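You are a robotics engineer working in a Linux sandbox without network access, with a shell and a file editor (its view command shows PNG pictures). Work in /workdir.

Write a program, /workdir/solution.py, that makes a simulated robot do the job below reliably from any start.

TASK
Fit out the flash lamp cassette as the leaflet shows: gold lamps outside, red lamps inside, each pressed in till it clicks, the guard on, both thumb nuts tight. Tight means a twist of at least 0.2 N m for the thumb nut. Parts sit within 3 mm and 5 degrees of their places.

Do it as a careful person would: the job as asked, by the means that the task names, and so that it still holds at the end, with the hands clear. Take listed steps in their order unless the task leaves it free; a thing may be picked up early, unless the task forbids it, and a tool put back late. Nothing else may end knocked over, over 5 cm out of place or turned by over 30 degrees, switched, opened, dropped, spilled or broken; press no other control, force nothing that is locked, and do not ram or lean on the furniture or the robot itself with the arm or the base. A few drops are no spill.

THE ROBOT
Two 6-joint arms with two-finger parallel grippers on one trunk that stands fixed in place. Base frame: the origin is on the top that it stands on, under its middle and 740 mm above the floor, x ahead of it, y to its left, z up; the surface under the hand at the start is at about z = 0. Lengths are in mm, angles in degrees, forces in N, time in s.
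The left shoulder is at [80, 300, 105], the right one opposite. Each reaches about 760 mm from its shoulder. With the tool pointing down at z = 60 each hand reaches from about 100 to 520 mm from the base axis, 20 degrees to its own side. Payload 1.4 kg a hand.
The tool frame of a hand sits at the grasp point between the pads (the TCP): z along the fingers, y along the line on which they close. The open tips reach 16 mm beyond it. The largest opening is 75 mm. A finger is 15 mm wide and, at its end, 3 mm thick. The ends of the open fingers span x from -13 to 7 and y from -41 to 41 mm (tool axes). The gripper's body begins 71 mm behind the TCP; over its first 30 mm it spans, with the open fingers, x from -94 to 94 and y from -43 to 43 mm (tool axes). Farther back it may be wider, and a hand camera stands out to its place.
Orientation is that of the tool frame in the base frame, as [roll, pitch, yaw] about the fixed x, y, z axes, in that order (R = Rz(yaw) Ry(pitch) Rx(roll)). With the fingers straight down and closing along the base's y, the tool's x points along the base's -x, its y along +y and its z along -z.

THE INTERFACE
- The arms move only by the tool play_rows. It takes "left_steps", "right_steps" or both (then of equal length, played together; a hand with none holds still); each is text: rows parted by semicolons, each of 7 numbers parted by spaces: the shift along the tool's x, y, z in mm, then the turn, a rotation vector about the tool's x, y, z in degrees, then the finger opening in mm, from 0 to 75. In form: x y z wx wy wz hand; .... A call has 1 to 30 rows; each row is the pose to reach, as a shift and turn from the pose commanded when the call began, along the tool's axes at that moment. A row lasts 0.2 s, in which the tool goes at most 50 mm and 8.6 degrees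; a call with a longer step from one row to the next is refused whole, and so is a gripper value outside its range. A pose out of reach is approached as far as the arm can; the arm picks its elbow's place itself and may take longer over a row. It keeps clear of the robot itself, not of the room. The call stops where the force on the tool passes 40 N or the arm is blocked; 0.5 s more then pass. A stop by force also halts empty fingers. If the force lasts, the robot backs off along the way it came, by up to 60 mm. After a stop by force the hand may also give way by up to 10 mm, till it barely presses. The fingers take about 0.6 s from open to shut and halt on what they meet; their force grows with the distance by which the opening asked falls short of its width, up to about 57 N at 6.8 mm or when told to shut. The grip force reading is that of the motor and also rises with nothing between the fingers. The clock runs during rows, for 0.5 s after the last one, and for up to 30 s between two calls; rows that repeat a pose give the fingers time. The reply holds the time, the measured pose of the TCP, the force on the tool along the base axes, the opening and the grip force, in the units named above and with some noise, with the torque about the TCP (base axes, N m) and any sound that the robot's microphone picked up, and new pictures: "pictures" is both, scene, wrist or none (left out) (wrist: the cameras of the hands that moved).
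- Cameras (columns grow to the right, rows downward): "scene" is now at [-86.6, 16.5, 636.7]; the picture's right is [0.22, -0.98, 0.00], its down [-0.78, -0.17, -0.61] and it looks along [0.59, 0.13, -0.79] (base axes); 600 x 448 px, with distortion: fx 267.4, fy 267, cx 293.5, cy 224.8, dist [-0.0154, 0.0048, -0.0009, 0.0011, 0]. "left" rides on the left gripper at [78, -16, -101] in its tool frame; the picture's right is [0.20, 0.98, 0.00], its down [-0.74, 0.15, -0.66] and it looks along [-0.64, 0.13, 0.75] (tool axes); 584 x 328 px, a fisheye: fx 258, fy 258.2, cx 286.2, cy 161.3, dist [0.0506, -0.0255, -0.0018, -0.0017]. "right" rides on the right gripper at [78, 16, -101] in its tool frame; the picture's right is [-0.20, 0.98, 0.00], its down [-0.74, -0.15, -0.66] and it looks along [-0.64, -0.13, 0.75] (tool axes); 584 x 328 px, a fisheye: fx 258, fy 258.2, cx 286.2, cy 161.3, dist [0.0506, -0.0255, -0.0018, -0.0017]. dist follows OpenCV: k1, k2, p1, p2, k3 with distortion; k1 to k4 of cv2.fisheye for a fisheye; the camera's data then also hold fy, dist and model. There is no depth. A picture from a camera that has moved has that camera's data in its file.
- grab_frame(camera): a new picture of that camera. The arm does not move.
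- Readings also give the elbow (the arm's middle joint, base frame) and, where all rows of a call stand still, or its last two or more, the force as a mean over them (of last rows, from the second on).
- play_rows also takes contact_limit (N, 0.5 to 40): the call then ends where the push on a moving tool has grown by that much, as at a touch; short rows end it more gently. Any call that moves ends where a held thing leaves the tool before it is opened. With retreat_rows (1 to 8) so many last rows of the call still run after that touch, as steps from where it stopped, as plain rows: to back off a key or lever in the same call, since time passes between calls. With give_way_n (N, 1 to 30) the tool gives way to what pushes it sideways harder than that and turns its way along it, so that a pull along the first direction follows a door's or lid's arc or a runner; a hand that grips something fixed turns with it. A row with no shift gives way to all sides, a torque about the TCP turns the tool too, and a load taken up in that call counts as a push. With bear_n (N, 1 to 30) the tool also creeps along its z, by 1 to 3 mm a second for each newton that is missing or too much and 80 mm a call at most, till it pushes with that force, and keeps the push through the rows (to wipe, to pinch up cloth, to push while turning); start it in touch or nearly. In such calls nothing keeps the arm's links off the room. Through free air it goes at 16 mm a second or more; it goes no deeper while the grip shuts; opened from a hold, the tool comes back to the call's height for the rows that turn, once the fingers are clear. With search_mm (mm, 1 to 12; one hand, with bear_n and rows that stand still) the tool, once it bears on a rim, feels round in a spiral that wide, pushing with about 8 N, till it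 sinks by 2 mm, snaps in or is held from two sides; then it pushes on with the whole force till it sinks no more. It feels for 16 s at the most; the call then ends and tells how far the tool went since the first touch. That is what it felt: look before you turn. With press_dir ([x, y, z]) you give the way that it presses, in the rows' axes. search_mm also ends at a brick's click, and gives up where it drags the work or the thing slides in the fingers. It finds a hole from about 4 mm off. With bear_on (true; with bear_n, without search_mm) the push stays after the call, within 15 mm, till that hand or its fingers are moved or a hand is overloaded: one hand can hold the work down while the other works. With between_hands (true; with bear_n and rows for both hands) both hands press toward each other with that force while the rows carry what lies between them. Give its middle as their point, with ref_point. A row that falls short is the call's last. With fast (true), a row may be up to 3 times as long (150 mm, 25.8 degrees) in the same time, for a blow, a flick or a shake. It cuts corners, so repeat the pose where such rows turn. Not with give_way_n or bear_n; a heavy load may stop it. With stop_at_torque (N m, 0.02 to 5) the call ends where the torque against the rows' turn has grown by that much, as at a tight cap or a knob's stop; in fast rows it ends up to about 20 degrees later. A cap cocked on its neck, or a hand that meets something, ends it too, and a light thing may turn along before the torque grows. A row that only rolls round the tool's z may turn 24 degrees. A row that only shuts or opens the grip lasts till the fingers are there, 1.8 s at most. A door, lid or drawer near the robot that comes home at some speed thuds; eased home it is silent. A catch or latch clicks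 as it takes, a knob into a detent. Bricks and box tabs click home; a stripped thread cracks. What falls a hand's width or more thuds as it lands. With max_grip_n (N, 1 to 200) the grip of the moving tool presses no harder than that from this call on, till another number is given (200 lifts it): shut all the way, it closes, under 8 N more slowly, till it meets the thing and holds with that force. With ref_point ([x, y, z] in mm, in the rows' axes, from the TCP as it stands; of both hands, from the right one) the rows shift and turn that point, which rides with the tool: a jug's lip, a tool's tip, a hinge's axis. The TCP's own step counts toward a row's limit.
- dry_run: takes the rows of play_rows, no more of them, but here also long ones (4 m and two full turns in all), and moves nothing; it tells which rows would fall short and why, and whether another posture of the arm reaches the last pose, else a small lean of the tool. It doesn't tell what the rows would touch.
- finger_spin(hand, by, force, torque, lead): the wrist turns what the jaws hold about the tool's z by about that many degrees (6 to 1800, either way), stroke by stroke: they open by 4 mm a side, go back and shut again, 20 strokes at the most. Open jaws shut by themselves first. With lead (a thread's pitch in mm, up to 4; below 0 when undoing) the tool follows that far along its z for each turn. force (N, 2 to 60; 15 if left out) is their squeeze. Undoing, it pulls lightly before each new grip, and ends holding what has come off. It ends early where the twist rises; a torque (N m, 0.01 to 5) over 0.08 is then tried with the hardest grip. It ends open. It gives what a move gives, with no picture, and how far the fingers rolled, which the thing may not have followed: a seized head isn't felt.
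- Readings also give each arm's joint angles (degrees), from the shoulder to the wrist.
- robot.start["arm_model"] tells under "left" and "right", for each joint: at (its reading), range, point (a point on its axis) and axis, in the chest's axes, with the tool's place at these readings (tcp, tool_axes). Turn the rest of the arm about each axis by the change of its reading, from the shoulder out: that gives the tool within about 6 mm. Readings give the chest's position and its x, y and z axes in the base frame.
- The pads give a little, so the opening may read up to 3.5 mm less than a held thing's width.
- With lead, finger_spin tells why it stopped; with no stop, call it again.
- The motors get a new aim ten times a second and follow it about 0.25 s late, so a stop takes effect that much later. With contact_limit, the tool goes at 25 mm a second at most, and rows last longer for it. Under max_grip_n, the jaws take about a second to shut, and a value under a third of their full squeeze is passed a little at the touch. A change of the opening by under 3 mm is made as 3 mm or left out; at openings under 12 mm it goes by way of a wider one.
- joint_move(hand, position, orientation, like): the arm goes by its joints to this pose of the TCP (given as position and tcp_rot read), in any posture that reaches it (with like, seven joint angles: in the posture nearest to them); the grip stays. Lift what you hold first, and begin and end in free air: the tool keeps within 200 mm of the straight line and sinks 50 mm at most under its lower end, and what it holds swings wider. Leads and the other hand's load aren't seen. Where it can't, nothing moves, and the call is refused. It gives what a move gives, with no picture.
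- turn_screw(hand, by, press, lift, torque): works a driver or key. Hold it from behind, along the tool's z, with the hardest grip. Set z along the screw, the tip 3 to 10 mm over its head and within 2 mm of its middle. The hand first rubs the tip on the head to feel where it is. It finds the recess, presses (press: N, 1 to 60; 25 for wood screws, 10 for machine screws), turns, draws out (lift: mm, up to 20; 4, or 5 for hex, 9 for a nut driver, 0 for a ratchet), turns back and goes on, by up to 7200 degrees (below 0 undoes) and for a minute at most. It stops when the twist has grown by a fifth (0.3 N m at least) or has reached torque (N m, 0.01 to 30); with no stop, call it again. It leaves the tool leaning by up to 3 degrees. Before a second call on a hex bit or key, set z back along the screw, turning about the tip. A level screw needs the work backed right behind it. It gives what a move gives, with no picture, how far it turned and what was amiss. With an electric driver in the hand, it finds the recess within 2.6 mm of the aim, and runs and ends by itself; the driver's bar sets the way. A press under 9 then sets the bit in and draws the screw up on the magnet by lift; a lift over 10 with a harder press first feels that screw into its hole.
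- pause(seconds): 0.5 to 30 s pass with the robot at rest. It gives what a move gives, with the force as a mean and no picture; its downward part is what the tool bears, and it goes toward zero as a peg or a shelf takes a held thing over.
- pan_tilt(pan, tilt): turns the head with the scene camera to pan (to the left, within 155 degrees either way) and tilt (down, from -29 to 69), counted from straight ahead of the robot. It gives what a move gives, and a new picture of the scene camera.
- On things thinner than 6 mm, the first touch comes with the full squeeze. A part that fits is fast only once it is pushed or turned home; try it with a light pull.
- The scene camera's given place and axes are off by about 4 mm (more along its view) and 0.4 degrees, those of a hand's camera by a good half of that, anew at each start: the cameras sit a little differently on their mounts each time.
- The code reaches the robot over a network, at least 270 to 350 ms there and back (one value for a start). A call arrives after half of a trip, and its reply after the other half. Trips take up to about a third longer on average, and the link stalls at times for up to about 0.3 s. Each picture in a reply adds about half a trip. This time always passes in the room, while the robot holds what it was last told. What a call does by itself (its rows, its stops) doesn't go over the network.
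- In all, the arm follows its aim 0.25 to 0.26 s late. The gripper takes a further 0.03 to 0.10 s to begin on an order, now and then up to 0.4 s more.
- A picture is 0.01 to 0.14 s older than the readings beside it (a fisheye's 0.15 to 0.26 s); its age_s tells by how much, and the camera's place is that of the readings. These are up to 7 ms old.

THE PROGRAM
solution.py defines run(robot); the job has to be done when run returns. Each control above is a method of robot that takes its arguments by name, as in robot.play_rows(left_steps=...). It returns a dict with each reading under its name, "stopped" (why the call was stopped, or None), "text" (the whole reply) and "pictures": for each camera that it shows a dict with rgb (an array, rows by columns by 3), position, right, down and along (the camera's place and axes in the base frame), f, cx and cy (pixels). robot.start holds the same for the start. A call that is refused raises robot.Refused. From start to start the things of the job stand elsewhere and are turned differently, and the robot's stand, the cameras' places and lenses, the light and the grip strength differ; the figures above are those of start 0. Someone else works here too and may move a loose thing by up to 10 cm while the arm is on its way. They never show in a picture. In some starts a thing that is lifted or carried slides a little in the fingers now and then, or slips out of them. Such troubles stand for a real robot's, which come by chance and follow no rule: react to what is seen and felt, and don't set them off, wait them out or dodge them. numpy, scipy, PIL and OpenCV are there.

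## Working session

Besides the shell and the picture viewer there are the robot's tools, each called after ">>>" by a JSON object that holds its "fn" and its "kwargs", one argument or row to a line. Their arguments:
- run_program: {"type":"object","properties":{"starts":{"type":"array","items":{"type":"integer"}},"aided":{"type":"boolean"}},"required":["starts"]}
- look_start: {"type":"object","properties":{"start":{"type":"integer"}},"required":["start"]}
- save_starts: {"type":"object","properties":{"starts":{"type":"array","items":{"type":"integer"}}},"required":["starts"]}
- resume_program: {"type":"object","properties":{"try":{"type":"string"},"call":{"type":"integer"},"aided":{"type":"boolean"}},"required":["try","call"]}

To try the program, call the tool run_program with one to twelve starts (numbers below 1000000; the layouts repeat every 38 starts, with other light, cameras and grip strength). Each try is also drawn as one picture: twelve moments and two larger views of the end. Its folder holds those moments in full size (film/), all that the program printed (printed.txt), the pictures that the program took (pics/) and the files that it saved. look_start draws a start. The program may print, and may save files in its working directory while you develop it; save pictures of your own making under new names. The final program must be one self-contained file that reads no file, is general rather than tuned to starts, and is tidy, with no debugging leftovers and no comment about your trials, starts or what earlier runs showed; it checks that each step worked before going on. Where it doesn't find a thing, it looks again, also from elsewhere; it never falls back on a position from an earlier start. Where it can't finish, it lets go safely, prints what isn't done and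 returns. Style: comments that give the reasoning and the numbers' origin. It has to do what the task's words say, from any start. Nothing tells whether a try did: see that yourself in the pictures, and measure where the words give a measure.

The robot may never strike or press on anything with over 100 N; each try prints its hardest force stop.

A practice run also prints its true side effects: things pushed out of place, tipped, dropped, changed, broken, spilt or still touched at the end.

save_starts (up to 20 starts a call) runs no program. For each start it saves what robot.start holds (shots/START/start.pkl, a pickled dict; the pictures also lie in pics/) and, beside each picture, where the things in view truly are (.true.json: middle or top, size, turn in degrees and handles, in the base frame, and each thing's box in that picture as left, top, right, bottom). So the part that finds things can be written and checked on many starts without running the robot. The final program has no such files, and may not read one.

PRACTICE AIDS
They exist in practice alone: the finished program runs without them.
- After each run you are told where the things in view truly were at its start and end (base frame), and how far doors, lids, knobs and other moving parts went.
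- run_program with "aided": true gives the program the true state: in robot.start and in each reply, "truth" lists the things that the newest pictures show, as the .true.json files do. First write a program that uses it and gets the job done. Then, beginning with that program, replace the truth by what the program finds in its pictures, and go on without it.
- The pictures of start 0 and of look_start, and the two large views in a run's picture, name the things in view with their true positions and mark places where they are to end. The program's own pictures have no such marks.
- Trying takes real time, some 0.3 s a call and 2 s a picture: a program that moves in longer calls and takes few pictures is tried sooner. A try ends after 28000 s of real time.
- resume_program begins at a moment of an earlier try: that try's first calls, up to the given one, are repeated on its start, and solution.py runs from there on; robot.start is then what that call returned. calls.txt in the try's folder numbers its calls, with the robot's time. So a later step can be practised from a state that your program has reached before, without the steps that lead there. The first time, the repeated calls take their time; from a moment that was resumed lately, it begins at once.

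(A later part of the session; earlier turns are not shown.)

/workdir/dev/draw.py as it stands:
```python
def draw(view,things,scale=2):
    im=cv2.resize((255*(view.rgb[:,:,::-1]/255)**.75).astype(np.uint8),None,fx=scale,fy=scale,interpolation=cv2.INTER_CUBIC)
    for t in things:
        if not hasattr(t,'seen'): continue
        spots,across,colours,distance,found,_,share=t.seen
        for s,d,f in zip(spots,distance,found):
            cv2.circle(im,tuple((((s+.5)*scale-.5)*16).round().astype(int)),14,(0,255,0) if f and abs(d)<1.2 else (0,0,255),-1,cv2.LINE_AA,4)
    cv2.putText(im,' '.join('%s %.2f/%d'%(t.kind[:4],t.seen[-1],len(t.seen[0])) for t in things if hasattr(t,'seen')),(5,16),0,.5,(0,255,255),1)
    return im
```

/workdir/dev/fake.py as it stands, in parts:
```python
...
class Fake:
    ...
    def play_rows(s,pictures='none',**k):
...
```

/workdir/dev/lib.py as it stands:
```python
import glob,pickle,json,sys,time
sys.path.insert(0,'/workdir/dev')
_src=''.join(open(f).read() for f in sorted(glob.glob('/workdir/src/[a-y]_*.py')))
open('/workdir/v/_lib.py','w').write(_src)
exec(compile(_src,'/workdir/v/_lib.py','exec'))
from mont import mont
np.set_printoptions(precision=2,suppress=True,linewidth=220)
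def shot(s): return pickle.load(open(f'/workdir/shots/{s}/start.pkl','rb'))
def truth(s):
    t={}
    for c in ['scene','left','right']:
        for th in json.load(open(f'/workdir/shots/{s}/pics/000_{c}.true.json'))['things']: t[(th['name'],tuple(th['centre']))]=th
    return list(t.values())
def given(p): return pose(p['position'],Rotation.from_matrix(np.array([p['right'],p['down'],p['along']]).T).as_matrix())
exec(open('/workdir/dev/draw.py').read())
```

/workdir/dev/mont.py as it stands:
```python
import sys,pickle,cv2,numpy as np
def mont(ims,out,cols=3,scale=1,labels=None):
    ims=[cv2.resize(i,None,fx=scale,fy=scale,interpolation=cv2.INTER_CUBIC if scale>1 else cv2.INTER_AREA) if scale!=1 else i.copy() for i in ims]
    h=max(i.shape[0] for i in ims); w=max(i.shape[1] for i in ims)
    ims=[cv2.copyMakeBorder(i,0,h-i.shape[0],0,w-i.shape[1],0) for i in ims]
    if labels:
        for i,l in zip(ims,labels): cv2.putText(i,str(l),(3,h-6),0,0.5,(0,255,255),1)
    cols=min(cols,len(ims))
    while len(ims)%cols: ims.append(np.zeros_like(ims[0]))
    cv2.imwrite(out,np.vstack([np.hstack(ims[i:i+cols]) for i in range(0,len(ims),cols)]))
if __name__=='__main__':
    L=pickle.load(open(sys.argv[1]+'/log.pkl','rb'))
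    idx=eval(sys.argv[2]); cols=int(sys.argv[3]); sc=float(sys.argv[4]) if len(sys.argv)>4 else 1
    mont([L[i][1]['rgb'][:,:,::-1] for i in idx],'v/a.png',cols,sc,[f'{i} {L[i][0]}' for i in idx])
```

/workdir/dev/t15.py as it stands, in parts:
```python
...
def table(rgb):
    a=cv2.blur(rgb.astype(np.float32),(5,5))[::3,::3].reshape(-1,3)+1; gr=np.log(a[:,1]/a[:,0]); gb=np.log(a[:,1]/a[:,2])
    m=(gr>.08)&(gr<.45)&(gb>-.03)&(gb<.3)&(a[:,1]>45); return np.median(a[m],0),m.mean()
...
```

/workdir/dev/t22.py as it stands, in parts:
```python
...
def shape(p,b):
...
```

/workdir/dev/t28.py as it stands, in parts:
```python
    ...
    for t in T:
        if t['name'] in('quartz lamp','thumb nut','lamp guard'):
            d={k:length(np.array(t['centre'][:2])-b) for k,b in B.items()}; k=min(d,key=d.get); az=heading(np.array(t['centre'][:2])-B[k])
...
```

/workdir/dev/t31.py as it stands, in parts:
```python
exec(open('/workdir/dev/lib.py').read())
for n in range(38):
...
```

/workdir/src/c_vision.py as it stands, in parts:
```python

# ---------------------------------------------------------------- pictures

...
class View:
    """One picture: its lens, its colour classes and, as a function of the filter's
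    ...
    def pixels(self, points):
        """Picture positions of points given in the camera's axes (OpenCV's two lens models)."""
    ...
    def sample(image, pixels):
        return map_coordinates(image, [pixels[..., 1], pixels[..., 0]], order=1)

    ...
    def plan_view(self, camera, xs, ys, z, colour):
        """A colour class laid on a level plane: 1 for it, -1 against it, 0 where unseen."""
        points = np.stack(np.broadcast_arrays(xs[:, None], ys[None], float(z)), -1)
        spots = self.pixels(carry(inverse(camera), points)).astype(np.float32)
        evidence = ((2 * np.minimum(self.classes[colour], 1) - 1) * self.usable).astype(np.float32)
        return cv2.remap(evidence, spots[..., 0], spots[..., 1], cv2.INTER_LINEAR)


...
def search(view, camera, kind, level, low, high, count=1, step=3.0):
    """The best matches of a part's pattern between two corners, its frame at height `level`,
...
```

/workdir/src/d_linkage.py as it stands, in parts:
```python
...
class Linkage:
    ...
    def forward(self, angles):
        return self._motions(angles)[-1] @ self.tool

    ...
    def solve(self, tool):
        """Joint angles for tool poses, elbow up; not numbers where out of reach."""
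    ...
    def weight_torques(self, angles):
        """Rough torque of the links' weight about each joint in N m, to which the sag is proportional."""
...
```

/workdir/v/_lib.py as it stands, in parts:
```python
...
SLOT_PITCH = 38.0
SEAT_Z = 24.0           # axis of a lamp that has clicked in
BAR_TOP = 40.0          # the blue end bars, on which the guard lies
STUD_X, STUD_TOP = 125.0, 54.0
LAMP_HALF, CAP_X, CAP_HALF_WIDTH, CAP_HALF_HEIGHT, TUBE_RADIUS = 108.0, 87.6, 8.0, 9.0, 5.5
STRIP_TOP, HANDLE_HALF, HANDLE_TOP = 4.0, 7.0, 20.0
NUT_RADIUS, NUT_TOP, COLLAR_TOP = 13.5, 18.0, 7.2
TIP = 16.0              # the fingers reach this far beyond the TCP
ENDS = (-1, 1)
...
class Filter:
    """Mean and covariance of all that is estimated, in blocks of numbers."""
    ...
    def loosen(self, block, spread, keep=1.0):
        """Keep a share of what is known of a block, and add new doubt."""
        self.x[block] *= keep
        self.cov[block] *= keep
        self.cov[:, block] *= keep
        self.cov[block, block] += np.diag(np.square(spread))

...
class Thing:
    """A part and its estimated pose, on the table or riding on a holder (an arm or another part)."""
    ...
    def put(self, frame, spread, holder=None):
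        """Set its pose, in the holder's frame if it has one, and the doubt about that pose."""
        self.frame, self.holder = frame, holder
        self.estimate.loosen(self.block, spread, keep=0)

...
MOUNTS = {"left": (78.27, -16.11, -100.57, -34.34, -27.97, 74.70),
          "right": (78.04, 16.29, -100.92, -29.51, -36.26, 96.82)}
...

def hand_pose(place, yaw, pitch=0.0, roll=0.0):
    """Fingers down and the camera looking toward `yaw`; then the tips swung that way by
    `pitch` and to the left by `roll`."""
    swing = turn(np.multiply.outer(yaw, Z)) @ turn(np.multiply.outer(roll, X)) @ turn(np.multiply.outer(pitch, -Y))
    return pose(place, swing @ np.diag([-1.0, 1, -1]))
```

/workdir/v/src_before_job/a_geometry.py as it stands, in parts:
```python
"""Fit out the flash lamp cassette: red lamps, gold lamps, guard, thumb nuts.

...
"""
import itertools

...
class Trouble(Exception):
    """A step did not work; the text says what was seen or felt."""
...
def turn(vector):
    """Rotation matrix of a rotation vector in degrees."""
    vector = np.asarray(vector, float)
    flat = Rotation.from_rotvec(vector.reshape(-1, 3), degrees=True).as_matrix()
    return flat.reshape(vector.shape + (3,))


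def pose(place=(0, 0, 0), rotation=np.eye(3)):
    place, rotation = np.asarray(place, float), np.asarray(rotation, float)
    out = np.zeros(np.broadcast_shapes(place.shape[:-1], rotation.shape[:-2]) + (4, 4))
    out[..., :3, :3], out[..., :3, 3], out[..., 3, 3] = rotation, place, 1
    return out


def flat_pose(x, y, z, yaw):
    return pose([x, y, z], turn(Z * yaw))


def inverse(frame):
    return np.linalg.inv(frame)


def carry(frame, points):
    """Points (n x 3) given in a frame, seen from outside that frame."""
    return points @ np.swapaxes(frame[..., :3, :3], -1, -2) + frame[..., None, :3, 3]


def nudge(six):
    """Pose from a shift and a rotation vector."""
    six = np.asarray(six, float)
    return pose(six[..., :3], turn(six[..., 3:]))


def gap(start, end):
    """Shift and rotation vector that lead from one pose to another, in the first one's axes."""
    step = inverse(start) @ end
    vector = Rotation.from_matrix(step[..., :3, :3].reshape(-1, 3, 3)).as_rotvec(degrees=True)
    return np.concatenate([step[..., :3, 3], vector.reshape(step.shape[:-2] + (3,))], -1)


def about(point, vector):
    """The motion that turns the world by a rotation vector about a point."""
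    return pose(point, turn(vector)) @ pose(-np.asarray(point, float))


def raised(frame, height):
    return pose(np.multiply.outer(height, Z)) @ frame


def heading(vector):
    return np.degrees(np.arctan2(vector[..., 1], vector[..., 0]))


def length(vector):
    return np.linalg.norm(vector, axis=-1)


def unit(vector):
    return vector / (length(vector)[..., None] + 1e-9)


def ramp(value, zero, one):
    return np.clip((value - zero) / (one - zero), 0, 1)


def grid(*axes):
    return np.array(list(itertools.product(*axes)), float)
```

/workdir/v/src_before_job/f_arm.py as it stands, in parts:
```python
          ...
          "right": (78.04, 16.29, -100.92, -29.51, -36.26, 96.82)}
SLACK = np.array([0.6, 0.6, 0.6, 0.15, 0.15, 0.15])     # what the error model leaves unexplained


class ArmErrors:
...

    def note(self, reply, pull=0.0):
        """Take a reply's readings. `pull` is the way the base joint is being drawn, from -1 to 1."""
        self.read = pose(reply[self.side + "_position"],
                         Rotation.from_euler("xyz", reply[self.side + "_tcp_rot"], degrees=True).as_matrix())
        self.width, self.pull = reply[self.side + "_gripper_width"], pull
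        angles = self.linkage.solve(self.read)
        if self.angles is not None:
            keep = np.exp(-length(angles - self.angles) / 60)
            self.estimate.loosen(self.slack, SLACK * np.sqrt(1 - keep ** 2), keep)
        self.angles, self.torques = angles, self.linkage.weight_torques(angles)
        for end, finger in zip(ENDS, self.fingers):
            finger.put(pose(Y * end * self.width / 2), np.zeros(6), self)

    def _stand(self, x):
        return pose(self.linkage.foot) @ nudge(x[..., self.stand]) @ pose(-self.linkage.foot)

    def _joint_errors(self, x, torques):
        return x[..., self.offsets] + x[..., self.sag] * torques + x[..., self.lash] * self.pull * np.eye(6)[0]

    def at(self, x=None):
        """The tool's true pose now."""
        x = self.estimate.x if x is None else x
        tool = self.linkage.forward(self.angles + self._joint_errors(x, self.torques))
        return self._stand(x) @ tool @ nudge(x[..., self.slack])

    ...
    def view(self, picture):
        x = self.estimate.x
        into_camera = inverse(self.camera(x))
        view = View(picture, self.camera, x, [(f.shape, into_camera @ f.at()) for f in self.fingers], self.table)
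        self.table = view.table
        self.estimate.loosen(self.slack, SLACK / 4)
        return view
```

```bash
cd /workdir; cat > src/g_motion.py <<'E'


class Arm(ArmErrors):
    """Moves one arm to true poses."""

    ROW_MM, ROW_DEGREES, MOST_ROWS = 45.0, 8.0, 30      # a little inside play_rows' limits

    def __init__(self, robot, side, estimate):
        super().__init__(robot.start, side, estimate)
        self.robot, self.opening = robot, 75.0
        self.note(robot.start)
        self.command, self.reply = self.read, robot.start
        self.load = None
        # Joint angles from which the base can turn freely, high over all that lies on the table.
        self.cruise = self.linkage.solve(hand_pose(self.linkage.foot + (300, 0, 135), 0, 10))

    def angles_for(self, tool):
        """The joint readings at which the tool truly is at this pose."""
        x = self.estimate.x
        angles = self.linkage.solve(inverse(self._stand(x)) @ tool)
        if np.isnan(angles).any():
            raise Trouble(f"a pose is out of the {self.side} arm's reach")
        angles -= x[self.offsets] + x[self.sag] * self.linkage.weight_torques(angles)
        keep = np.exp(-length(angles - self.angles) / 60)
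        finer = self.linkage.solve(self.linkage.forward(angles) @ inverse(nudge(keep * x[self.slack])))
        return np.where(np.isnan(finer).any(), angles, finer)

    def aim(self, tool):
        """The read pose to command for a true pose."""
        return self.linkage.forward(self.angles_for(tool))

    def room(self, tools):
        """Degrees left to the nearest limit at these poses. Both count: the controller's,
        which go by the readings, and the joints' hard stops, which do not."""
        x = self.estimate.x
        angles = self.linkage.solve(inverse(self._stand(x)) @ tools)
        return np.minimum(self.linkage.room(angles), self.linkage.room(angles - x[self.offsets]))

    def _rows(self, poses):
        return {self.side + "_steps": "; ".join(
            " ".join(f"{value:.2f}" for value in (*row, self.opening)) for row in gap(self.command, np.array(poses)))}

    def allows(self, tool):
        """Whether the controller, which keeps the hand off the arm's own base, would go there."""
        return "every row is in reach" in self.robot.dry_run(**self._rows([self.aim(tool)]))["text"]

    def play(self, poses, opening=None, look=False, free=True, **options):
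        """Play read poses as rows, and give the last reply.

        Rows count from the commanded pose, which is not reported. While the tool is `free`,
        we take that pose to lie most of the way to the reading: then the next move also undoes
        most of this one's lag. In touch, that would only make it push harder each time."""
        self.opening = self.opening if opening is None else opening
        for first in range(0, len(poses), self.MOST_ROWS):
            part = poses[first:first + self.MOST_ROWS]
            last = first + self.MOST_ROWS >= len(poses)
            self.reply = self.robot.play_rows(
                pictures="wrist" if look and last else "none", **self._rows(part), **options)
            self.note(self.reply, part[-1])
            diverted = self.reply["stopped"] or "bear_n" in options
            trust = 0.0 if diverted else 0.3 if last and free else 1.0
            self.command = self.read @ nudge(trust * gap(self.read, part[-1]))
            trace(self, len(part), options)  # DEV
            if self.reply["stopped"]:
                break
        if not free:
            self.estimate.loosen(self.slack, BENDING)
        if self.load and (self.width < self.load.width - 4 or "left the tool" in (self.reply["stopped"] or "")):
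            kind, self.load = self.load.name, None
            raise Trouble(f"the {kind} has slipped out of the fingers")
        if self.reply["stopped"] and "stop_at_torque" not in options:
            raise Trouble(f"the {self.side} arm was {self.reply['stopped']}")
        return self.reply

    def rows_along(self, poses, speed):
        """Rows that follow a finely given path, as fast as allowed, easing in and out."""
        steps = gap(poses[:-1], poses[1:])
        cost = np.cumsum(np.maximum(length(steps[:, :3]) / self.ROW_MM, length(steps[:, 3:]) / self.ROW_DEGREES))
        pace = np.r_[0.5, np.ones(int(cost[-1] / speed)), 0.5]
        marks = np.cumsum(pace) / pace.sum() * cost[-1]
        places = np.interp(marks, np.r_[0, cost], np.arange(len(poses)))
        before = np.minimum(places.astype(int), len(steps) - 1)
        return list(poses[before] @ nudge(steps[before] * (places - before)[:, None]))

    def follow(self, poses, speed, settle, **options):
        """Follow a path and come to rest. Friction holds the joints up to half a degree short.
        To `settle`, a fading shake lets them creep to the command, to about 0.5 mm at the tool."""
        shake = 0.6 * np.linspace(1, 0.15, 8) * np.resize([1, -1], 8)
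        shaken = self.linkage.forward(self.linkage.solve(poses[-1]) + np.outer(shake, [1, 1, -1, 1, 1, 1]))
        return self.play(self.rows_along(poses, speed) + list(shaken) * settle + [poses[-1]] * 2, **options)

    def slide(self, tool, speed=0.5, settle=False, **options):
        """Go in a straight line."""
        steps = np.linspace(0, 1, 12)[:, None] * gap(self.command, self.aim(tool))
        return self.follow(self.command @ nudge(steps), speed, settle, **options)

    def joint_path(self, postures):
        postures = [self.angles, *postures]
        return np.concatenate([np.linspace(a, b, 25) for a, b in zip(postures, postures[1:])])

    def swing(self, postures, settle=False, **options):
        """Go by the joints through the postures."""
        poses = self.linkage.forward(self.joint_path(postures))
        poses[0] = self.command
        return self.follow(poses, 1.0, settle, **options)

    def stay(self, rows=3, **options):
        return self.play([self.command] * rows, free=False, **options)

    def press(self, force, rows, **options):
        """Creep straight down, or up, until the tool pushes with this force."""
        down = [round(float(value), 3) for value in -self.at()[2, :3]]
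        return self.stay(rows, bear_n=force, press_dir=down, **options)

    def twist(self):
        """The torque in N m against a clockwise turn. It is taken about the tool's z, where the
        roll joint alone bears it: the other joints' friction would swamp it."""
        return -float(np.array(self.reply[self.side + "_torque"]) @ self.read[:3, 2])

    def picture(self):
        """The hand camera's view, from the last reply if that has one."""
        pictures = self.reply.get("pictures") or {}
        if self.side not in pictures:
            pictures = self.robot.grab_frame(camera=self.side)["pictures"]
        return self.view(pictures[self.side])
E
python3 - <<'E'
def sub(path, old, new):
    s=open(path).read(); assert s.count(old)==1,(path,old,s.count(old)); open(path,'w').write(s.replace(old,new))
sub('/workdir/src/a_geometry.py','''def heading(vector):''','''def hand_pose(place, yaw, pitch=0.0, roll=0.0):
    """Fingers down and the camera looking toward `yaw`; then the tips swung that way by
    `pitch` and to the left by `roll`."""
    swing = turn(np.multiply.outer(yaw, Z)) @ turn(np.multiply.outer(roll, X)) @ turn(np.multiply.outer(pitch, -Y))
    return pose(place, swing @ np.diag([-1.0, 1, -1]))


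def heading(vector):''')
f='/workdir/src/f_arm.py'
sub(f,'''leaves unexplained
''','''leaves unexplained
BENDING = np.array([1.2, 1.2, 1.2, 0.5, 0.5, 0.5])      # and how far the arm bends in touch
''')
sub(f,'''    def note(self, reply, pull=0.0):
        """Take a reply's readings. `pull` is the way the base joint is being drawn, from -1 to 1."""
''','''    def note(self, reply, command=None):
        """Take a reply's readings. The command tells which way the base joint is being drawn."""
''')
sub(f,'''        self.width, self.pull = reply[self.side + "_gripper_width"], pull
        angles = self.linkage.solve(self.read)
''','''        self.width = reply[self.side + "_gripper_width"]
        angles = self.linkage.solve(self.read)
        lag = 0 if command is None else self.linkage.solve(command)[0] - angles[0]
        self.pull = np.clip(np.nan_to_num(lag) / 0.15, -1, 1)
''')
sub(f,'''    def at(self, x=None):
        """The tool's true pose now."""
        x = self.estimate.x if x is None else x
        tool = self.linkage.forward(self.angles + self._joint_errors(x, self.torques))
''','''    def at(self, x=None, angles=None):
        """The tool's true pose now, or roughly what it would be at other joint readings."""
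        x = self.estimate.x if x is None else x
        angles = self.angles if angles is None else angles
        tool = self.linkage.forward(angles + self._joint_errors(x, self.torques))
''')
E
cat > src/h_parts.py <<'E'


# ---------------------------------------------------------------- the parts and their grips

def grip_poses(spots, yaw, pitch, roll, width, floor):
    """Tool poses, in a part's frame, with the spots in the middle of the pads and the lowest
    corner of the shut fingers at the height `floor`."""
    tools = hand_pose(np.zeros(3), yaw, pitch, roll)
    # A finger's middle line starts 0.75 mm off the tool's axis at the tip and slants at 0.44.
    middle_line = carry(tools, np.array([[0.75, 0, TIP], [0.75 - 0.44, 0, TIP - 1]]))
    tip, upward = middle_line[:, 0], middle_line[:, 1] - middle_line[:, 0]
    corners = carry(tools, grid((-4.5, 6), (-width / 2 - 3, width / 2 + 3), [TIP]))
    depth = (spots[:, 2] - floor + corners[..., 2].min(1) - tip[:, 2]) / upward[:, 2]
    return pose(spots - tip - depth[:, None] * upward) @ tools


class Part(Thing):
    """A part to be fitted. Each sort states, in its own frame:

    level, extent: the frame's height when it lies on the table; half its length and width, and its top
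    turns: the turns that leave it looking the same
    grips, grip_costs: the ways to hold it, and how much worse each is than the best
    width, opening: of the fingers on it, and round it
    play: how it may sit off in the jaws (the pads fix the rest)
    rim: how high over its place it first touches the cassette
    pins: the points that have to meet the cassette
    least_score: under this, a search has found something else
    """

    def __init__(self, estimate, kind, cassette, place):
        super().__init__(estimate, kind)
        self.cassette, self.place = cassette, pose(place)
        self.done = False

    def seat(self):
        return self.cassette.at() @ self.place

    def off_seat(self):
        """How far each of its pins is from where it belongs, in the seat's axes."""
        return carry(inverse(self.seat()) @ self.at(), self.pins) - self.pins

    def corners(self):
        long, wide, top = self.extent
        return grid((-long, 0, long), (-wide, 0, wide), (-self.level, top))


class Lamp(Part):
    level, extent, least_score = CAP_HALF_HEIGHT, (LAMP_HALF, CAP_HALF_WIDTH, CAP_HALF_HEIGHT), 0.45
    width, opening, rim = 11.0, 30.0, 14.0
    turns = pose(rotation=turn(np.outer([0, 180], Z)))
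    pins = grid((-98, 98), [0], [0])
    play = np.array([1.0, 0.5, 1.0, 1.5, 1.0, 0.3])
    # Held off its middle toward the camera, both caps show. The round tube lets the hand lean.
    _back, _pitch, _roll = grid((30, 42, 54, 66), range(-10, 31, 5), range(-24, 25, 6)).T
    grips = grip_poses(np.outer(-_back, X), 0, _pitch, _roll, width, -level)
    grip_costs = ((_back - 40) / 35) ** 2 + ((_pitch - 12) / 25) ** 2 + (_roll / 17) ** 2

    @property
    def name(self):
        return self.kind + " lamp"


class Guard(Part):
    name = "guard"
    level, extent, least_score = 0.0, (135.0, 98.0, HANDLE_TOP), 0.4
    width, opening, rim = 13.7, 40.0, STUD_TOP - BAR_TOP
    turns = Lamp.turns
    pins = grid((-STUD_X, STUD_X), [0], [0])
    play = np.array([0.3, 1.0, 1.0, 1.0, 0.5, 0.3])
    # By the handle, between two wires; at its middle it hangs level.
    _back, _pitch = grid((0, SLOT_PITCH), range(-10, 31, 4)).T
    grips = grip_poses(np.outer(-_back, Y) + 12 * Z, 90, _pitch, 0, width, STRIP_TOP + 1)
    grip_costs = (_back / 35) ** 2 + ((_pitch - 8) / 25) ** 2


class Nut(Part):
    name = "thumb nut"
    level, extent, least_score = 0.0, (NUT_RADIUS, NUT_RADIUS, NUT_TOP), 0.8
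    width, opening, rim = 25.6, 44.0, 4.0
    turns = pose(rotation=turn(np.outer(np.arange(0, -360, -10), Z)))      # clockwise, as it tightens
    pins = np.zeros((1, 3))
    play = np.array([0.8, 0.4, 0.4, 0.1, 0.1, 0.0])
    _pitch = np.arange(-20.0, 31, 5)
    grips = grip_poses(np.outer(np.ones(len(_pitch)), 12.5 * Z), 0, _pitch, 0, width, 3.5)
    grip_costs = (_pitch / 22) ** 2


SORTS = {"red": Lamp, "gold": Lamp, "guard": Guard, "nut": Nut}

# The leaflet's steps in its order, with each part's place in the cassette's frame.
# A nut's place is where it rests on the stud's thread, before it is turned.
STEPS = ([("red", (0, SLOT_PITCH * slot, SEAT_Z)) for slot in (0, -1, 1)]
         + [("gold", (0, SLOT_PITCH * slot, SEAT_Z)) for slot in (-2, 2)]
         + [("guard", (0, 0, BAR_TOP))]
         + [("nut", (STUD_X * end, 0, STUD_TOP - Nut.rim)) for end in ENDS])
E
cat > src/i_bench.py <<'E'


# ---------------------------------------------------------------- the bench

Sighting = namedtuple("Sighting", "kind score frame")


def outside(points, frame, extent):
    """How far points are outside an upright box: half its length and width, and its top."""
    local = (points - frame[:3, 3]) @ frame[:3, :3]
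    return np.maximum(np.maximum(np.abs(local[..., 0]) - extent[0], np.abs(local[..., 1]) - extent[1]),
                      local[..., 2] - extent[2])


class Bench:
    """What stands and lies on the table, as far as the pictures have told."""

    LOW, HIGH = np.array([0, -680]), np.array([720, 740])   # all that the arms can reach ahead
    CELL = 5

    def __init__(self, estimate, feet):
        self.cassette, self.feet = Thing(estimate, "cassette"), feet
        self.cassette_top = STUD_TOP
        self.leaflet, self.leaflet_score = None, 0.0
        self.loose = []
        self.bare = None

    def on_cassette(self, frame):
        return outside(frame[:3, 3], self.cassette.at(), (135, 104, np.inf)) < 0

    def sight(self, view, camera, kind, count, low=LOW, high=HIGH):
        """The parts of one kind that a picture shows on the table."""
        sort = SORTS[kind]
        return [Sighting(kind, score, frame) for score, frame in search(view, camera, kind, sort.level, low, high, count)
                if score > sort.least_score and not self.on_cassette(frame)]

    def chart(self, view, camera):
        """Note the leaflet's place, and where the table is bare."""
        score, frame = search(view, camera, "leaflet", 0, (480, -450), (720, 450), step=4)[0]
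        if score > self.leaflet_score:
            self.leaflet, self.leaflet_score = frame, score
        xs, ys = (np.arange(low, high, self.CELL) for low, high in zip(self.LOW, self.HIGH))
        self.bare = cv2.blur(view.plan_view(camera, xs, ys, 0, "table"), (3, 3)) > -0.1

    def clearance(self, points):
        """How far points are from the table and all that stands on it."""
        distances = [points[..., 2], outside(points, self.cassette.at(), (135, 104, self.cassette_top))]
        # An arm's column is 60 mm in radius; the controller keeps the hand 15 mm off it.
        distances += [length((points - foot)[..., :2]) - 75 for foot in self.feet]
        # The leaflet is 420 mm wide and 265 high, and leans back by 28 degrees or more.
        across, front, up = np.moveaxis((points - self.leaflet[:3, 3]) @ self.leaflet[:3, :3], -1, 0)
        distances.append(np.maximum.reduce([np.abs(across) - 220, 0.88 * front + 0.47 * up - 5, up - 265]))
        return np.minimum.reduce(distances)

    def loose_clearance(self, points, but):
        """How far points are from the loose parts, leaving out the one in hand."""
        distance = np.full(points.shape[:-1], np.inf)
        for kind, _, frame in self.loose:
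            if kind != but.kind or length(gap(frame, but.source)[:2]) > 25:
                distance = np.minimum(distance, outside(points, frame, SORTS[kind].extent))
        return distance

    def free_spots(self, part):
        """Poses at which a part can lie with room for the fingers all round it."""
        cells = self.LOW + self.CELL * np.moveaxis(np.indices(self.bare.shape), 0, -1)
        points = np.dstack([cells, np.full(self.bare.shape, 10)])
        bare = self.bare | (outside(points, part.source, part.extent) < 22)     # 22 takes in its shadow
        bare &= (self.loose_clearance(points, part) > 0) & (self.clearance(points) > 9)
        room = cv2.distanceTransform(bare.astype(np.uint8), cv2.DIST_L2, 3) * self.CELL
        yaws = [0] if part.kind == "nut" else range(0, 180, 15)
        x, y, yaw = grid(range(140, 500, 20), range(-400, 520, 20), yaws).T
        spots = pose(np.column_stack([x, y, np.full_like(x, part.level)]), turn(np.outer(yaw, Z)))
        outline = grid(*[np.linspace(-half, half, int(half / 10) + 2) for half in part.extent[:2]], [0])
        rows, columns = np.moveaxis((carry(spots, outline)[..., :2] - self.LOW) / self.CELL, -1, 0)
        return spots[map_coordinates(room, [rows, columns], order=0).min(1) >= 20]
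E
cat > src/j_plan.py <<'E'


# ---------------------------------------------------------------- planning

# A move of one part: the tool is at source @ grip when it takes it and at target @ grip when it
# lets go. The target is the part's seat if `home`, else a stop on the table. `sweep` is the
# angle of one stroke on a nut.
Plan = namedtuple("Plan", "cost arm grip source target home sweep")

# The hand's lowest corners in the tool's axes: the gripper's body, and the camera behind it.
BODY = np.concatenate([grid((-94, -45, 5), (-43, 43), [-71]), grid((50, 94), (-38, 38), (-80, -125))])


def finger_tips(opening):
    return grid((-5, 6), (-opening / 2 - 3, opening / 2 + 3), [TIP])


class Planner:
    """Chooses arms, grips and ways. Costs are about 0 for the best and 1 for the barely possible."""

    HOVER = 25          # height of the last look before a grip
    RELAY_COST = 1.5    # for laying a part down on the way and taking it anew

    def __init__(self, bench, arms):
        self.bench, self.arms = bench, arms
        self.barred = []    # (arm, tool pose) that the controller has refused

    def strain(self, arm, tools, points=BODY, part=None):
        """How awkward tool poses are for an arm: infinite where it cannot take them."""
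        room = arm.room(tools)
        wrist = carry(tools, -arm.linkage.hand[None])[..., 0, :]
        # Nearer than 135 mm to the base's axis, the wrist meets the upper arm.
        room = np.minimum(room, (length((wrist - arm.linkage.foot)[..., :2]) - 125) / 5)
        for other, tool in self.barred:
            if other is arm:
                room[length(carry(tools, BODY) - carry(tool, BODY)).max(-1) < 22] = 0
        strain, able = np.full(room.shape, np.inf), room > 2
        corners = carry(tools[able], points)
        clear = self.bench.clearance(corners).min(-1)
        cost = np.where(clear > 3, ramp(room[able], 12, 2) ** 2 + ramp(clear, 25, 3) ** 2, np.inf)
        if part is not None:
            # Sightings may be false or some mm off, so loose parts never rule a pose out.
            corners = np.concatenate([corners, carry(tools[able], finger_tips(part.opening))], 1)
            cost += 2 * ramp(self.bench.loose_clearance(corners, part).min(-1), 12, -5)
        strain[able] = cost
        return strain

    def near(self, arm, tool):
        """The pose nearest to this one that the arm takes with ease: drawn in or out, and leaned."""
        out = unit((tool[:3, 3] - arm.linkage.foot) * (1, 1, 0))
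        draws, leans = grid(range(-120, 400, 10), range(-20, 50, 4)).T
        tools = pose(np.outer(-draws, out)) @ about(tool[:3, 3], np.outer(leans, np.cross(out, Z))) @ tool
        cost = np.hypot(draws, 3 * leans) + 25 * self.strain(arm, tools, self.carried(arm))
        if np.isinf(cost.min()):
            raise Trouble(f"the {arm.side} arm has no room near a pose that it needs")
        return tools[cost.argmin()]

    @staticmethod
    def carried(arm):
        load = carry(arm.load.local(), arm.load.corners()) if arm.load else np.zeros((0, 3))
        return np.concatenate([BODY, finger_tips(arm.width), load])

    def route(self, arm, goal):
        """Postures that lead to a goal posture: straight, or drawn in to pass what is in the way."""
        first, last = (np.r_[angles[0], arm.cruise[1:5], angles[5]] for angles in (arm.angles, goal))
        routes, clearances = [[goal], [last, goal], [first, goal], [first, last, goal]], []
        for postures in routes:
            corners = carry(arm.at(angles=arm.joint_path(postures)), self.carried(arm))
            # Loose parts are 20 mm high at the most.
            clear = np.minimum(self.bench.clearance(corners), corners[..., 2] - 20).min(-1)
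            if clear.min() > min(18, clear[0], clear[-1]) - 3:
                return postures
            clearances.append(clear.min())
        return routes[np.argmax(clearances)]

    def holds(self, arm, part, frames, rise):
        """The strain of holding a part at these poses and `rise` above them, by pose, turn and grip."""
        tools = frames[:, None, None] @ part.turns[:, None] @ part.grips
        return np.maximum(self.strain(arm, tools, part=part), self.strain(arm, raised(tools, rise)))

    def seatings(self, arm, part):
        """The cost of seating a part and the sweep of its strokes, by turn and grip."""
        strain = self.holds(arm, part, part.seat()[None], part.rim + 20)[0]
        if part.kind != "nut":
            return strain, np.zeros(strain.shape)
        # A nut takes six turns, so long strokes are worth a lot. Its `turns` are 10 degrees apart.
        steps = np.arange(5, 20)
        total = np.cumsum([np.roll(strain, -step, 0) for step in range(20)], 0)[steps]
        costs = (total + 19) / steps[:, None, None] - 1
        return costs.min(0), 10.0 * steps[costs.argmin(0)]

    def plan(self, part, relay=True, rather=None):
        """The best next move for a part that lies on the table. `rather` is an arm that is there already."""
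        takes = {arm: self.holds(arm, part, part.source[None], self.HOVER)[0] + 0.5 * (arm is not rather)
                 for arm in self.arms}
        seatings = {arm: self.seatings(arm, part) for arm in self.arms}
        plans = []
        for arm, (seating, sweeps) in seatings.items():
            costs = takes[arm].min(0) + seating.min(0) + part.grip_costs
            grip = costs.argmin()
            source, target = takes[arm][:, grip].argmin(), seating[:, grip].argmin()
            plans.append(Plan(costs[grip], arm, part.grips[grip], part.source @ part.turns[source],
                              part.seat() @ part.turns[target], True, sweeps[target, grip]))
        if relay and min(plan.cost for plan in plans) > self.RELAY_COST + 1:
            plans += self.relays(part, takes, seatings)
        return min(plans, key=lambda plan: plan.cost)

    def relays(self, part, takes, seatings):
        """For each arm, the best move to a stop on the table from which one of them can seat the part."""
        spots = self.bench.free_spots(part)
        spots = spots[::len(spots) // 120 + 1]      # that many are choice enough
        if not len(spots):
            return []
        stops = {arm: self.holds(arm, part, spots, self.HOVER) for arm in self.arms}
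        onward = np.min([(stops[arm].min(1) + seatings[arm][0].min(0) + part.grip_costs).min(1)
                         for arm in self.arms], 0)
        plans = []
        for arm in self.arms:
            # Laying a part down takes no exact grip, so the grip counts half.
            costs = takes[arm].min(0) + stops[arm].min(1) + part.grip_costs / 2 + onward[:, None] + self.RELAY_COST
            spot, grip = np.unravel_index(costs.argmin(), costs.shape)
            source, target = takes[arm][:, grip].argmin(), stops[arm][spot, :, grip].argmin()
            plans.append(Plan(costs[spot, grip], arm, part.grips[grip], part.source @ part.turns[source],
                              spots[spot] @ part.turns[target], False, 0))
        return plans
E
sed -i 's/^import itertools$/import itertools\nfrom collections import namedtuple/' src/a_geometry.py
cat > dev/t32.py <<'E'
# offline: plans for all layouts from the truth
exec(open('/workdir/dev/lib.py').read())
import types
def trace(*a): pass
EXTRA={10:[(110,430)],21:[(110,430)],28:[(110,430)]}
def colour(v,C,t):
    f=flat_pose(*t['centre'][:2],9,t['yaw']); px=v.pixels(carry(inverse(C)@f,grid(range(-70,71,10),[0],[0])))
    return 'red' if v.sample(v.classes['red'],px).mean()>v.sample(v.classes['gold'],px).mean() else 'gold'
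for n in map(int,sys.argv[1:]) if sys.argv[1:] else range(38):
    s=shot(n); p=s['pictures']['scene']; C=given(p); v=View(p,lambda x:C,None); T=truth(n); t0=time.time()
    F=Filter(); r=types.SimpleNamespace(start=s); arms=[Arm(r,k,F) for k in ('left','right')]
    B=Bench(F,[a.linkage.foot for a in arms]); P=Planner(B,arms); B.chart(v,C)
    for t in T:
        if t['name']=='lamp cassette': B.cassette.put(flat_pose(*t['centre'][:2],0,t['yaw']),np.zeros(6))
        if t['name']=='leaflet': B.leaflet=flat_pose(*t['centre'][:2],0,t['yaw']+180)@pose([0,96,0])
        k={'quartz lamp':'lamp','lamp guard':'guard','thumb nut':'nut'}.get(t['name'])
        if k: B.loose.append(Sighting(colour(v,C,t) if k=='lamp' else k,1,flat_pose(*t['centre'][:2],9*(k=='lamp'),t['yaw'])))
    for e in EXTRA.get(n,[]): B.loose.append(Sighting('nut',1,flat_pose(*e,0,0)))
    pts=np.dstack([B.LOW+B.CELL*np.moveaxis(np.indices(B.bare.shape),0,-1),np.full(B.bare.shape,10)])
    B.bare[:]=(pts[...,0]>110)&(pts[...,0]<600)
    out=[]
    for kind,place in STEPS:
        part=SORTS[kind](F,kind,B.cassette,place)
        for leg in range(3):
            cands=[]
            for sg in B.loose:
                if sg.kind==kind: part.source=sg.frame; cands.append((P.plan(part,False).cost,sg))
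            sg=min(cands,key=lambda c:c[0])[1]; part.source=sg.frame; pl=P.plan(part); B.loose=[l for l in B.loose if l is not sg]
            g=np.where((part.grips==pl.grip).all((1,2)))[0][0]
            d='%s%s%s%.1f(%d%s%s)'%(kind[:2],'' if pl.home else '>',pl.arm.side[0].upper(),pl.cost,part._pitch[g],',%d'%part._roll[g] if hasattr(part,'_roll') and part._roll[g] else '',' b%d'%part._back[g] if hasattr(part,'_back') and part._back[g] in (38,54,66) else ' s%d'%pl.sweep if pl.sweep else '')
            out.append(d)
            if pl.home or np.isinf(pl.cost): break
            B.loose.append(Sighting(kind,1,pl.target))
        if kind=='guard': B.cassette_top=62
    print(n,' '.join(out),'%.0fs'%(time.time()-t0),flush=True)
E
python3 dev/t32.py 0 1 2 3 2>&1 | tail
```

```text
0 reL0.5(10) reL0.6(20) re>R2.3(30) reL0.5(10) goL0.5(10) goL0.7(20,6) guL0.5(6) nuL0.6(-5 s190) nuLinf(-20 s50) 1s
1 reL0.5(10) reL0.5(10) reL0.7(10,6) goR0.8(25) goL1.7(5,18) guL0.5(10) nuL0.5(0 s190) nuL0.6(5 s190) 0s
2 reL0.5(10) reR0.5(10) reR0.8(20 b54) goR0.5(10) goR1.0(25,-6) guL0.5(10) nuL0.5(0 s190) nu>L2.3(0) nuR0.8(10 s190) 1s
3 reR0.5(10) reR0.5(10) reR0.6(20) goR0.5(10) goR1.0(10,-12) guL0.8(22) nuL0.7(5 s190) nuLinf(-20 s50) 0s
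```

```bash
cd /workdir; cat > dev/t33.py <<'E'
exec(open('/workdir/dev/lib.py').read())
import types
s=shot(3); F=Filter(); r=types.SimpleNamespace(start=s); arms=[Arm(r,k,F) for k in ('left','right')]; a=arms[0]
D=pickle.load(open(glob.glob('/workdir/runs/016*/dry.pkl')[0],'rb'))
from collections import Counter
print(Counter(d[4][:70] for d in D))
rows=[]
for side,P,q,i,why,par in D:
    if i is None or i==0: continue
    a=arms[side=='right']; 
    for k in (i-1,i):
        T=P[k]; f=a.linkage.foot
        rad=lambda p: length((carry(T,np.array(p,float))-f)[:,:2]).min()
        rows.append((k==i,par[0],par[1],par[3],rad([[0,0,0]]),rad(BODY[:6]),rad(BODY[6:]),rad([-a.linkage.hand]),a.linkage.room(q[k]),*q[k][1:]))
R=np.array(rows); ok=R[R[:,0]==0]; bad=R[R[:,0]==1]
ok=ok[ok[:,1]<60]
print('z pitch dy | r body cam wrist room | q')
for o in ok[np.argsort(ok[:,4])][:45]: print(o[1:].round())
E
python3 dev/t33.py
```

```text
Counter({"the arm would meet the robot's body": 218, 'joint 4 at its end (1 is at the shoulder)': 37, 'joint 4, 6 at its end (1 is at the shoulder)': 2, 'joint 6 at its end (1 is at the shoulder)': 2, '': 1})
z pitch dy | r body cam wrist room | q
[ 18. -20. -41.  68.  71.   9. 156.  25. -11. 148.  63.  84.  16.]
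[ 18. -23.  41.  68.  75.   7. 163.  24.  -8. 146.  64.  84.  15.]
[ 18.  -6.  33.  80.  69.  15. 135.  25. -25. 150.  61.  88.  19.]
[ 18.  -1. -39.  92.  69.  29. 131.  24. -29. 151.  59.  90.  26.]
[ 18.  -2. -43.  92.  67.  31. 132.  24. -28. 151.  59.  89.  29.]
[ 50.  -5. -43.  92.  70.  30. 139.  20. -28. 143.  68.  88.  27.]
[ 18. -12.  47.  92.  82.  49. 170.  25. -11. 144.  63.  88. -35.]
[ 18. -12. -48.  92.  72.   5. 143.  25. -20. 150.  59.  75.  12.]
[ 18.  -1.  46.  98.  68.  33. 131.  24. -29. 151.  58.  87.  29.]
[ 50. -19. -54.  98.  84.  42. 172.  18. -13. 140.  70.  81.  26.]
[ 18. -15.  59.  98.  76.  47. 160.  28. -14. 147.  60.  98. -31.]
[ 18. -21.  73. 104.  76.  63. 164.  28. -10. 147.  60.  77.  35.]
[ 18. -24. -62. 104.  87.  54. 181.  27.  -4. 143.  61. 102. -28.]
[ 50. -19.  61. 104.  83.  53. 171.  18. -13. 140.  70.  80.  31.]
[ 50. -19. -48. 104.  95.  39. 183.  18. -10. 138.  70.  98. -24.]
[ 18. -11.  59. 104.  77.  53. 156.  28. -17. 147.  59.  96. -34.]
[ 18.  -7. -25. 104.  98.  13. 165.  30. -16. 145.  58.  88.  15.]
[ 18.  20. -37. 110.  63.  28.  97.  19. -47. 156.  55. 104.  41.]
[  50.   24.  100.  110.   88.  129.  159.    8.  -17.  138.   80.   71. -107.]
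[ 50.  -6.  79. 110.  85.  92. 166.  16. -17. 139.  72.  89. -61.]
[ 18. -21.  58. 110.  94.  55. 184.  27.  -5. 142.  61.  80.  29.]
[ 50. -19. -26. 110. 117.  37. 201.  18.  -5. 134.  70.  95. -13.]
[ 18.  -5.  22. 110. 103.  16. 166.  30. -17. 145.  57.  89.  14.]
[ 50.  -1. -63. 110.  88.  82. 171.  17. -16. 137.  71.  83. -56.]
[ 18. -10. -23. 110. 109.  24. 180.  29. -11. 143.  59.  88.  13.]
[ 18. -11. -63. 110.  80.  62. 159.  28. -16. 147.  59.  97. -38.]
[ 18. -21.  55. 110.  96.  53. 186.  27.  -4. 142.  61. 100. -27.]
[ 18.   6. -28. 116.  90.  16. 139.  25. -29. 150.  54.  92.  23.]
[ 50. -21. -41. 116. 110.  34. 194.  20.  -6. 136.  68.  75.  10.]
[ 50.  -1.  29. 116.  99.  20. 159.  24. -23. 140.  64.  90.  21.]
[ 50. -11.   7. 116. 126.  44. 189.  21. -12. 135.  67.  89.   4.]
[ 18.   5.  63. 122.  79.  70. 137.  25. -29. 150.  56.  86. -52.]
[ 18.  -5. -86. 122.  89. 100. 157.  28. -18. 146.  60.  89.  65.]
[ 50.   6. -55. 122.  81.  62. 139.  24. -31. 143.  64.  86. -46.]
[ 18.  -2.  66. 122.  83.  73. 149.  27. -23. 148.  56.  89.  48.]
[ 50. -14.  17. 122. 129.  45. 203.  20.  -7. 133.  68.  92. -10.]
[ 50.   7. -51. 122.  82.  58. 138.  25. -31. 143.  63.  85. -43.]
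[ 18.  15.  87. 122.  92. 114. 151.  24. -20. 145.  64. 106.  88.]
[ 18.  -6.  55. 122.  92.  62. 164.  29. -18. 146.  56.  93. -37.]
[ 18. -18. -65. 122.  96.  72. 181.  29.  -8. 143.  59. 101. -36.]
[ 18.   1. -63. 122.  81.  71. 144.  26. -26. 149.  56.  89. -49.]
[ 18.  -4. -70. 122.  82.  77. 149.  27. -23. 148.  57.  93. -50.]
[ 18.  -9.   6. 122. 129.  42. 193.  30.  -8. 140.  58.  96.  11.]
[ 18.  -4.  23. 122. 112.  25. 173.  31. -16. 144.  55.  89.  16.]
[ 50.   1.  85. 128.  84.  98. 137.  22. -30. 143.  66.  89. -68.]
```

```bash
cd /workdir; cat dev/t29.py dev/t30.py | cut -c1-250; cat >> dev/t33.py <<'E'
print()
for side,P,q,i,why,par in sorted([d for d in D if d[3] and d[5][0]<60 and abs(d[5][3])<32],key=lambda d:d[5][1]):
    a=arms[side=='right']; T=P[i-1]; c=(T@nudge(MOUNTS[side]))[:3,3]-a.linkage.foot
    print(side[0],np.round(par),'r',round(length((T[:3,3]-a.linkage.foot)[:2])),'cam r,z',round(length(c[:2])),round(c[2]),why[:22])
E
python3 dev/t33.py | sed -n '48,$p'
```

```text
exec(open('/workdir/dev/lib.py').read())
D=pickle.load(open(glob.glob('runs/016*/dry.pkl')[0],'rb')); L={k:Linkage(shot(2),k) for k in('left','right')}
print(L['left'].limits, L['left'].hand, L['left'].link, L['left'].shoulder,L['left'].upper,L['left'].fore)
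import collections; print(collections.Counter(d[4] for d in D))
rows=[]
for side,P,A,i,why,par in D:
    if i is None or 'body' not in why or i==0: continue
    l=L[side]; T=P[i]; s=1 if side=='right' else -1
    rad=lambda pts: length((carry(T,np.array(pts,float))-l.foot)[:,:2]).min()
    J=l.joint_lines(A[i])[0]
    rows.append([*par,230-6*i,rad([[78,16*s,-101]]),rad(grid([6],[-43,43],[-75])),rad(grid([-94],[-43,43],[-75])),length((J[4]-l.foot)[:2]),length((J[3]-l.foot)[:2]),*A[i][1:4],s])
rows=np.array(rows); np.set_printoptions(precision=0,threshold=100000)
print('z pitch roll dy az r | cam body+ body- wrist w3 | q'); print(rows[np.argsort(rows[:,6])][::3])
exec(open('/workdir/dev/lib.py').read())
for s in (0,25,26,37): st=shot(s); print(s,st['left_position'],st['left_tcp_rot'],st['left_joint angles'],st['right_position'],st['head pan, tilt'])
ims=[]
for s in (2,11,5,25,26,37):
    st=shot(s); p=st['pictures']['scene']; C=given(p); v=View(p,lambda x:C,None); im=cv2.resize(p['rgb'][...,::-1],None,fx=2,fy=2)
    for t in truth(s):
        if t['name']=='leaflet':
            f=flat_pose(*t['centre'][:2],0,t['yaw'])
            for back,col in ((0,(0,0,255)),(96,(0,255,255)),(140,(255,0,255))):
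                for q in v.pixels(carry(inverse(C)@f,np.array([[x,-96+back,265*(back>0)] for x in range(-210,211,30)],float))): cv2.circle(im,tuple((q*2).round().astype(int)),2,col,-1)
    ims.append(im[:600,200:1000])
mont(ims,'v/a.png',3,.8)
l=Linkage(shot(0),'left')
for q in ([0,5,95,72,90,0],[0,0,100,72,90,0],[0,-10,110,70,90,0],[0,-20,115,70,90,0]): T=l.forward(np.array(q,float)); print(q,T[:3,3]-l.foot,T[:3,2])

l [ 50. -19.   0. -26.  32.] r 110 cam r,z 66 171 the arm would meet the
r [ 18. -17.   0.   4. -17.] r 134 cam r,z 89 138 the arm would meet the
r [ 18. -17.   0.  18.   6.] r 134 cam r,z 85 137 the arm would meet the
l [ 18. -16.   0. -13.  19.] r 140 cam r,z 90 136 the arm would meet the
r [ 50. -16.   0. -16. -67.] r 128 cam r,z 92 169 the arm would meet the
r [ 50. -14.   0.  17.  21.] r 122 cam r,z 69 167 the arm would meet the
r [ 18. -13.   0.  -8.  54.] r 128 cam r,z 81 134 the arm would meet the
r [ 18. -13.   0.  26.  -8.] r 140 cam r,z 86 134 the arm would meet the
r [ 18. -12.   0.  -6. -22.] r 134 cam r,z 84 133 the arm would meet the
l [ 50. -11.   0.   7. -48.] r 116 cam r,z 65 163 the arm would meet the
r [ 18. -10.   0. -23. -41.] r 110 cam r,z 73 131 the arm would meet the
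l [ 18.  -9.   8.   6. -49.] r 122 cam r,z 74 126 the arm would meet the
r [ 18.  -7.   0. -25.  54.] r 104 cam r,z 67 128 the arm would meet the
l [ 18.  -5.   0.  22. -34.] r 110 cam r,z 66 125 the arm would meet the
r [ 18.  -5.   0. -14. -63.] r 128 cam r,z 72 125 the arm would meet the
l [ 50.  -4.   0.  -0. -65.] r 146 cam r,z 77 156 the arm would meet the
l [18. -4.  0. 23. 51.] r 122 cam r,z 75 123 the arm would meet the
r [18. -3.  8. 31.  8.] r 134 cam r,z 79 125 the arm would meet the
l [50. -1.  0. 29. 43.] r 116 cam r,z 76 152 the arm would meet the
r [18. -0.  0. 10. 17.] r 164 cam r,z 85 120 the arm would meet the
r [18.  0.  0. 21. 11.] r 164 cam r,z 86 119 the arm would meet the
l [ 18.   4.   0.  -1. -41.] r 170 cam r,z 86 113 the arm would meet the
r [ 18.   6.   0. -28.  35.] r 116 cam r,z 72 110 the arm would meet the
l [ 18.   8.   0. -19.  26.] r 182 cam r,z 91 107 the arm would meet the
l [ 18.   8.   0. -12.  11.] r 182 cam r,z 89 107 the arm would meet the
r [ 50.   8.   0. -15.  54.] r 134 cam r,z 63 139 the arm would meet the
r [50. 11.  0.  1. 61.] r 182 cam r,z 86 133 the arm would meet the
r [18. 13.  0. 30. 11.] r 170 cam r,z 83 98 the arm would meet the
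r [ 18.  15.   0.  -4. -20.] r 188 cam r,z 91 96 the arm would meet the
r [ 18.  20.   0.   3. -18.] r 200 cam r,z 91 85 the arm would meet the
l [ 18.  20.   0. -27. -26.] r 182 cam r,z 86 85 the arm would meet the
r [ 18.  21.   0. -20.  40.] r 152 cam r,z 77 85 the arm would meet the
l [ 18.  21.   0. -30.  -7.] r 176 cam r,z 83 83 the arm would meet the
r [ 18.  21.   0.  22. -56.] r 194 cam r,z 90 84 the arm would meet the
l [18. 23.  0.  1. 60.] r 200 cam r,z 91 80 the arm would meet the
l [ 50.  23.   0. -17.   5.] r 200 cam r,z 90 112 the arm would meet the
l [ 18.  24.   0. -20.  -2.] r 200 cam r,z 92 78 the arm would meet the
r [ 18.  25.   0. -18. -18.] r 164 cam r,z 79 76 the arm would meet the
r [ 18.  26.   0. -25.  50.] r 134 cam r,z 73 74 the arm would meet the
r [ 18.  26.   0.  -3. -63.] r 200 cam r,z 89 74 the arm would meet the
r [ 50.  27.  -8. -21. -31.] r 140 cam r,z 76 102 the arm would meet the
l [ 50.  27.   0.   2. -50.] r 206 cam r,z 93 103 the arm would meet the
r [ 50.  27.  10. -11.  46.] r 200 cam r,z 92 106 the arm would meet the
r [ 50.  30.  -8.  23. -55.] r 206 cam r,z 91 96 the arm would meet the
```

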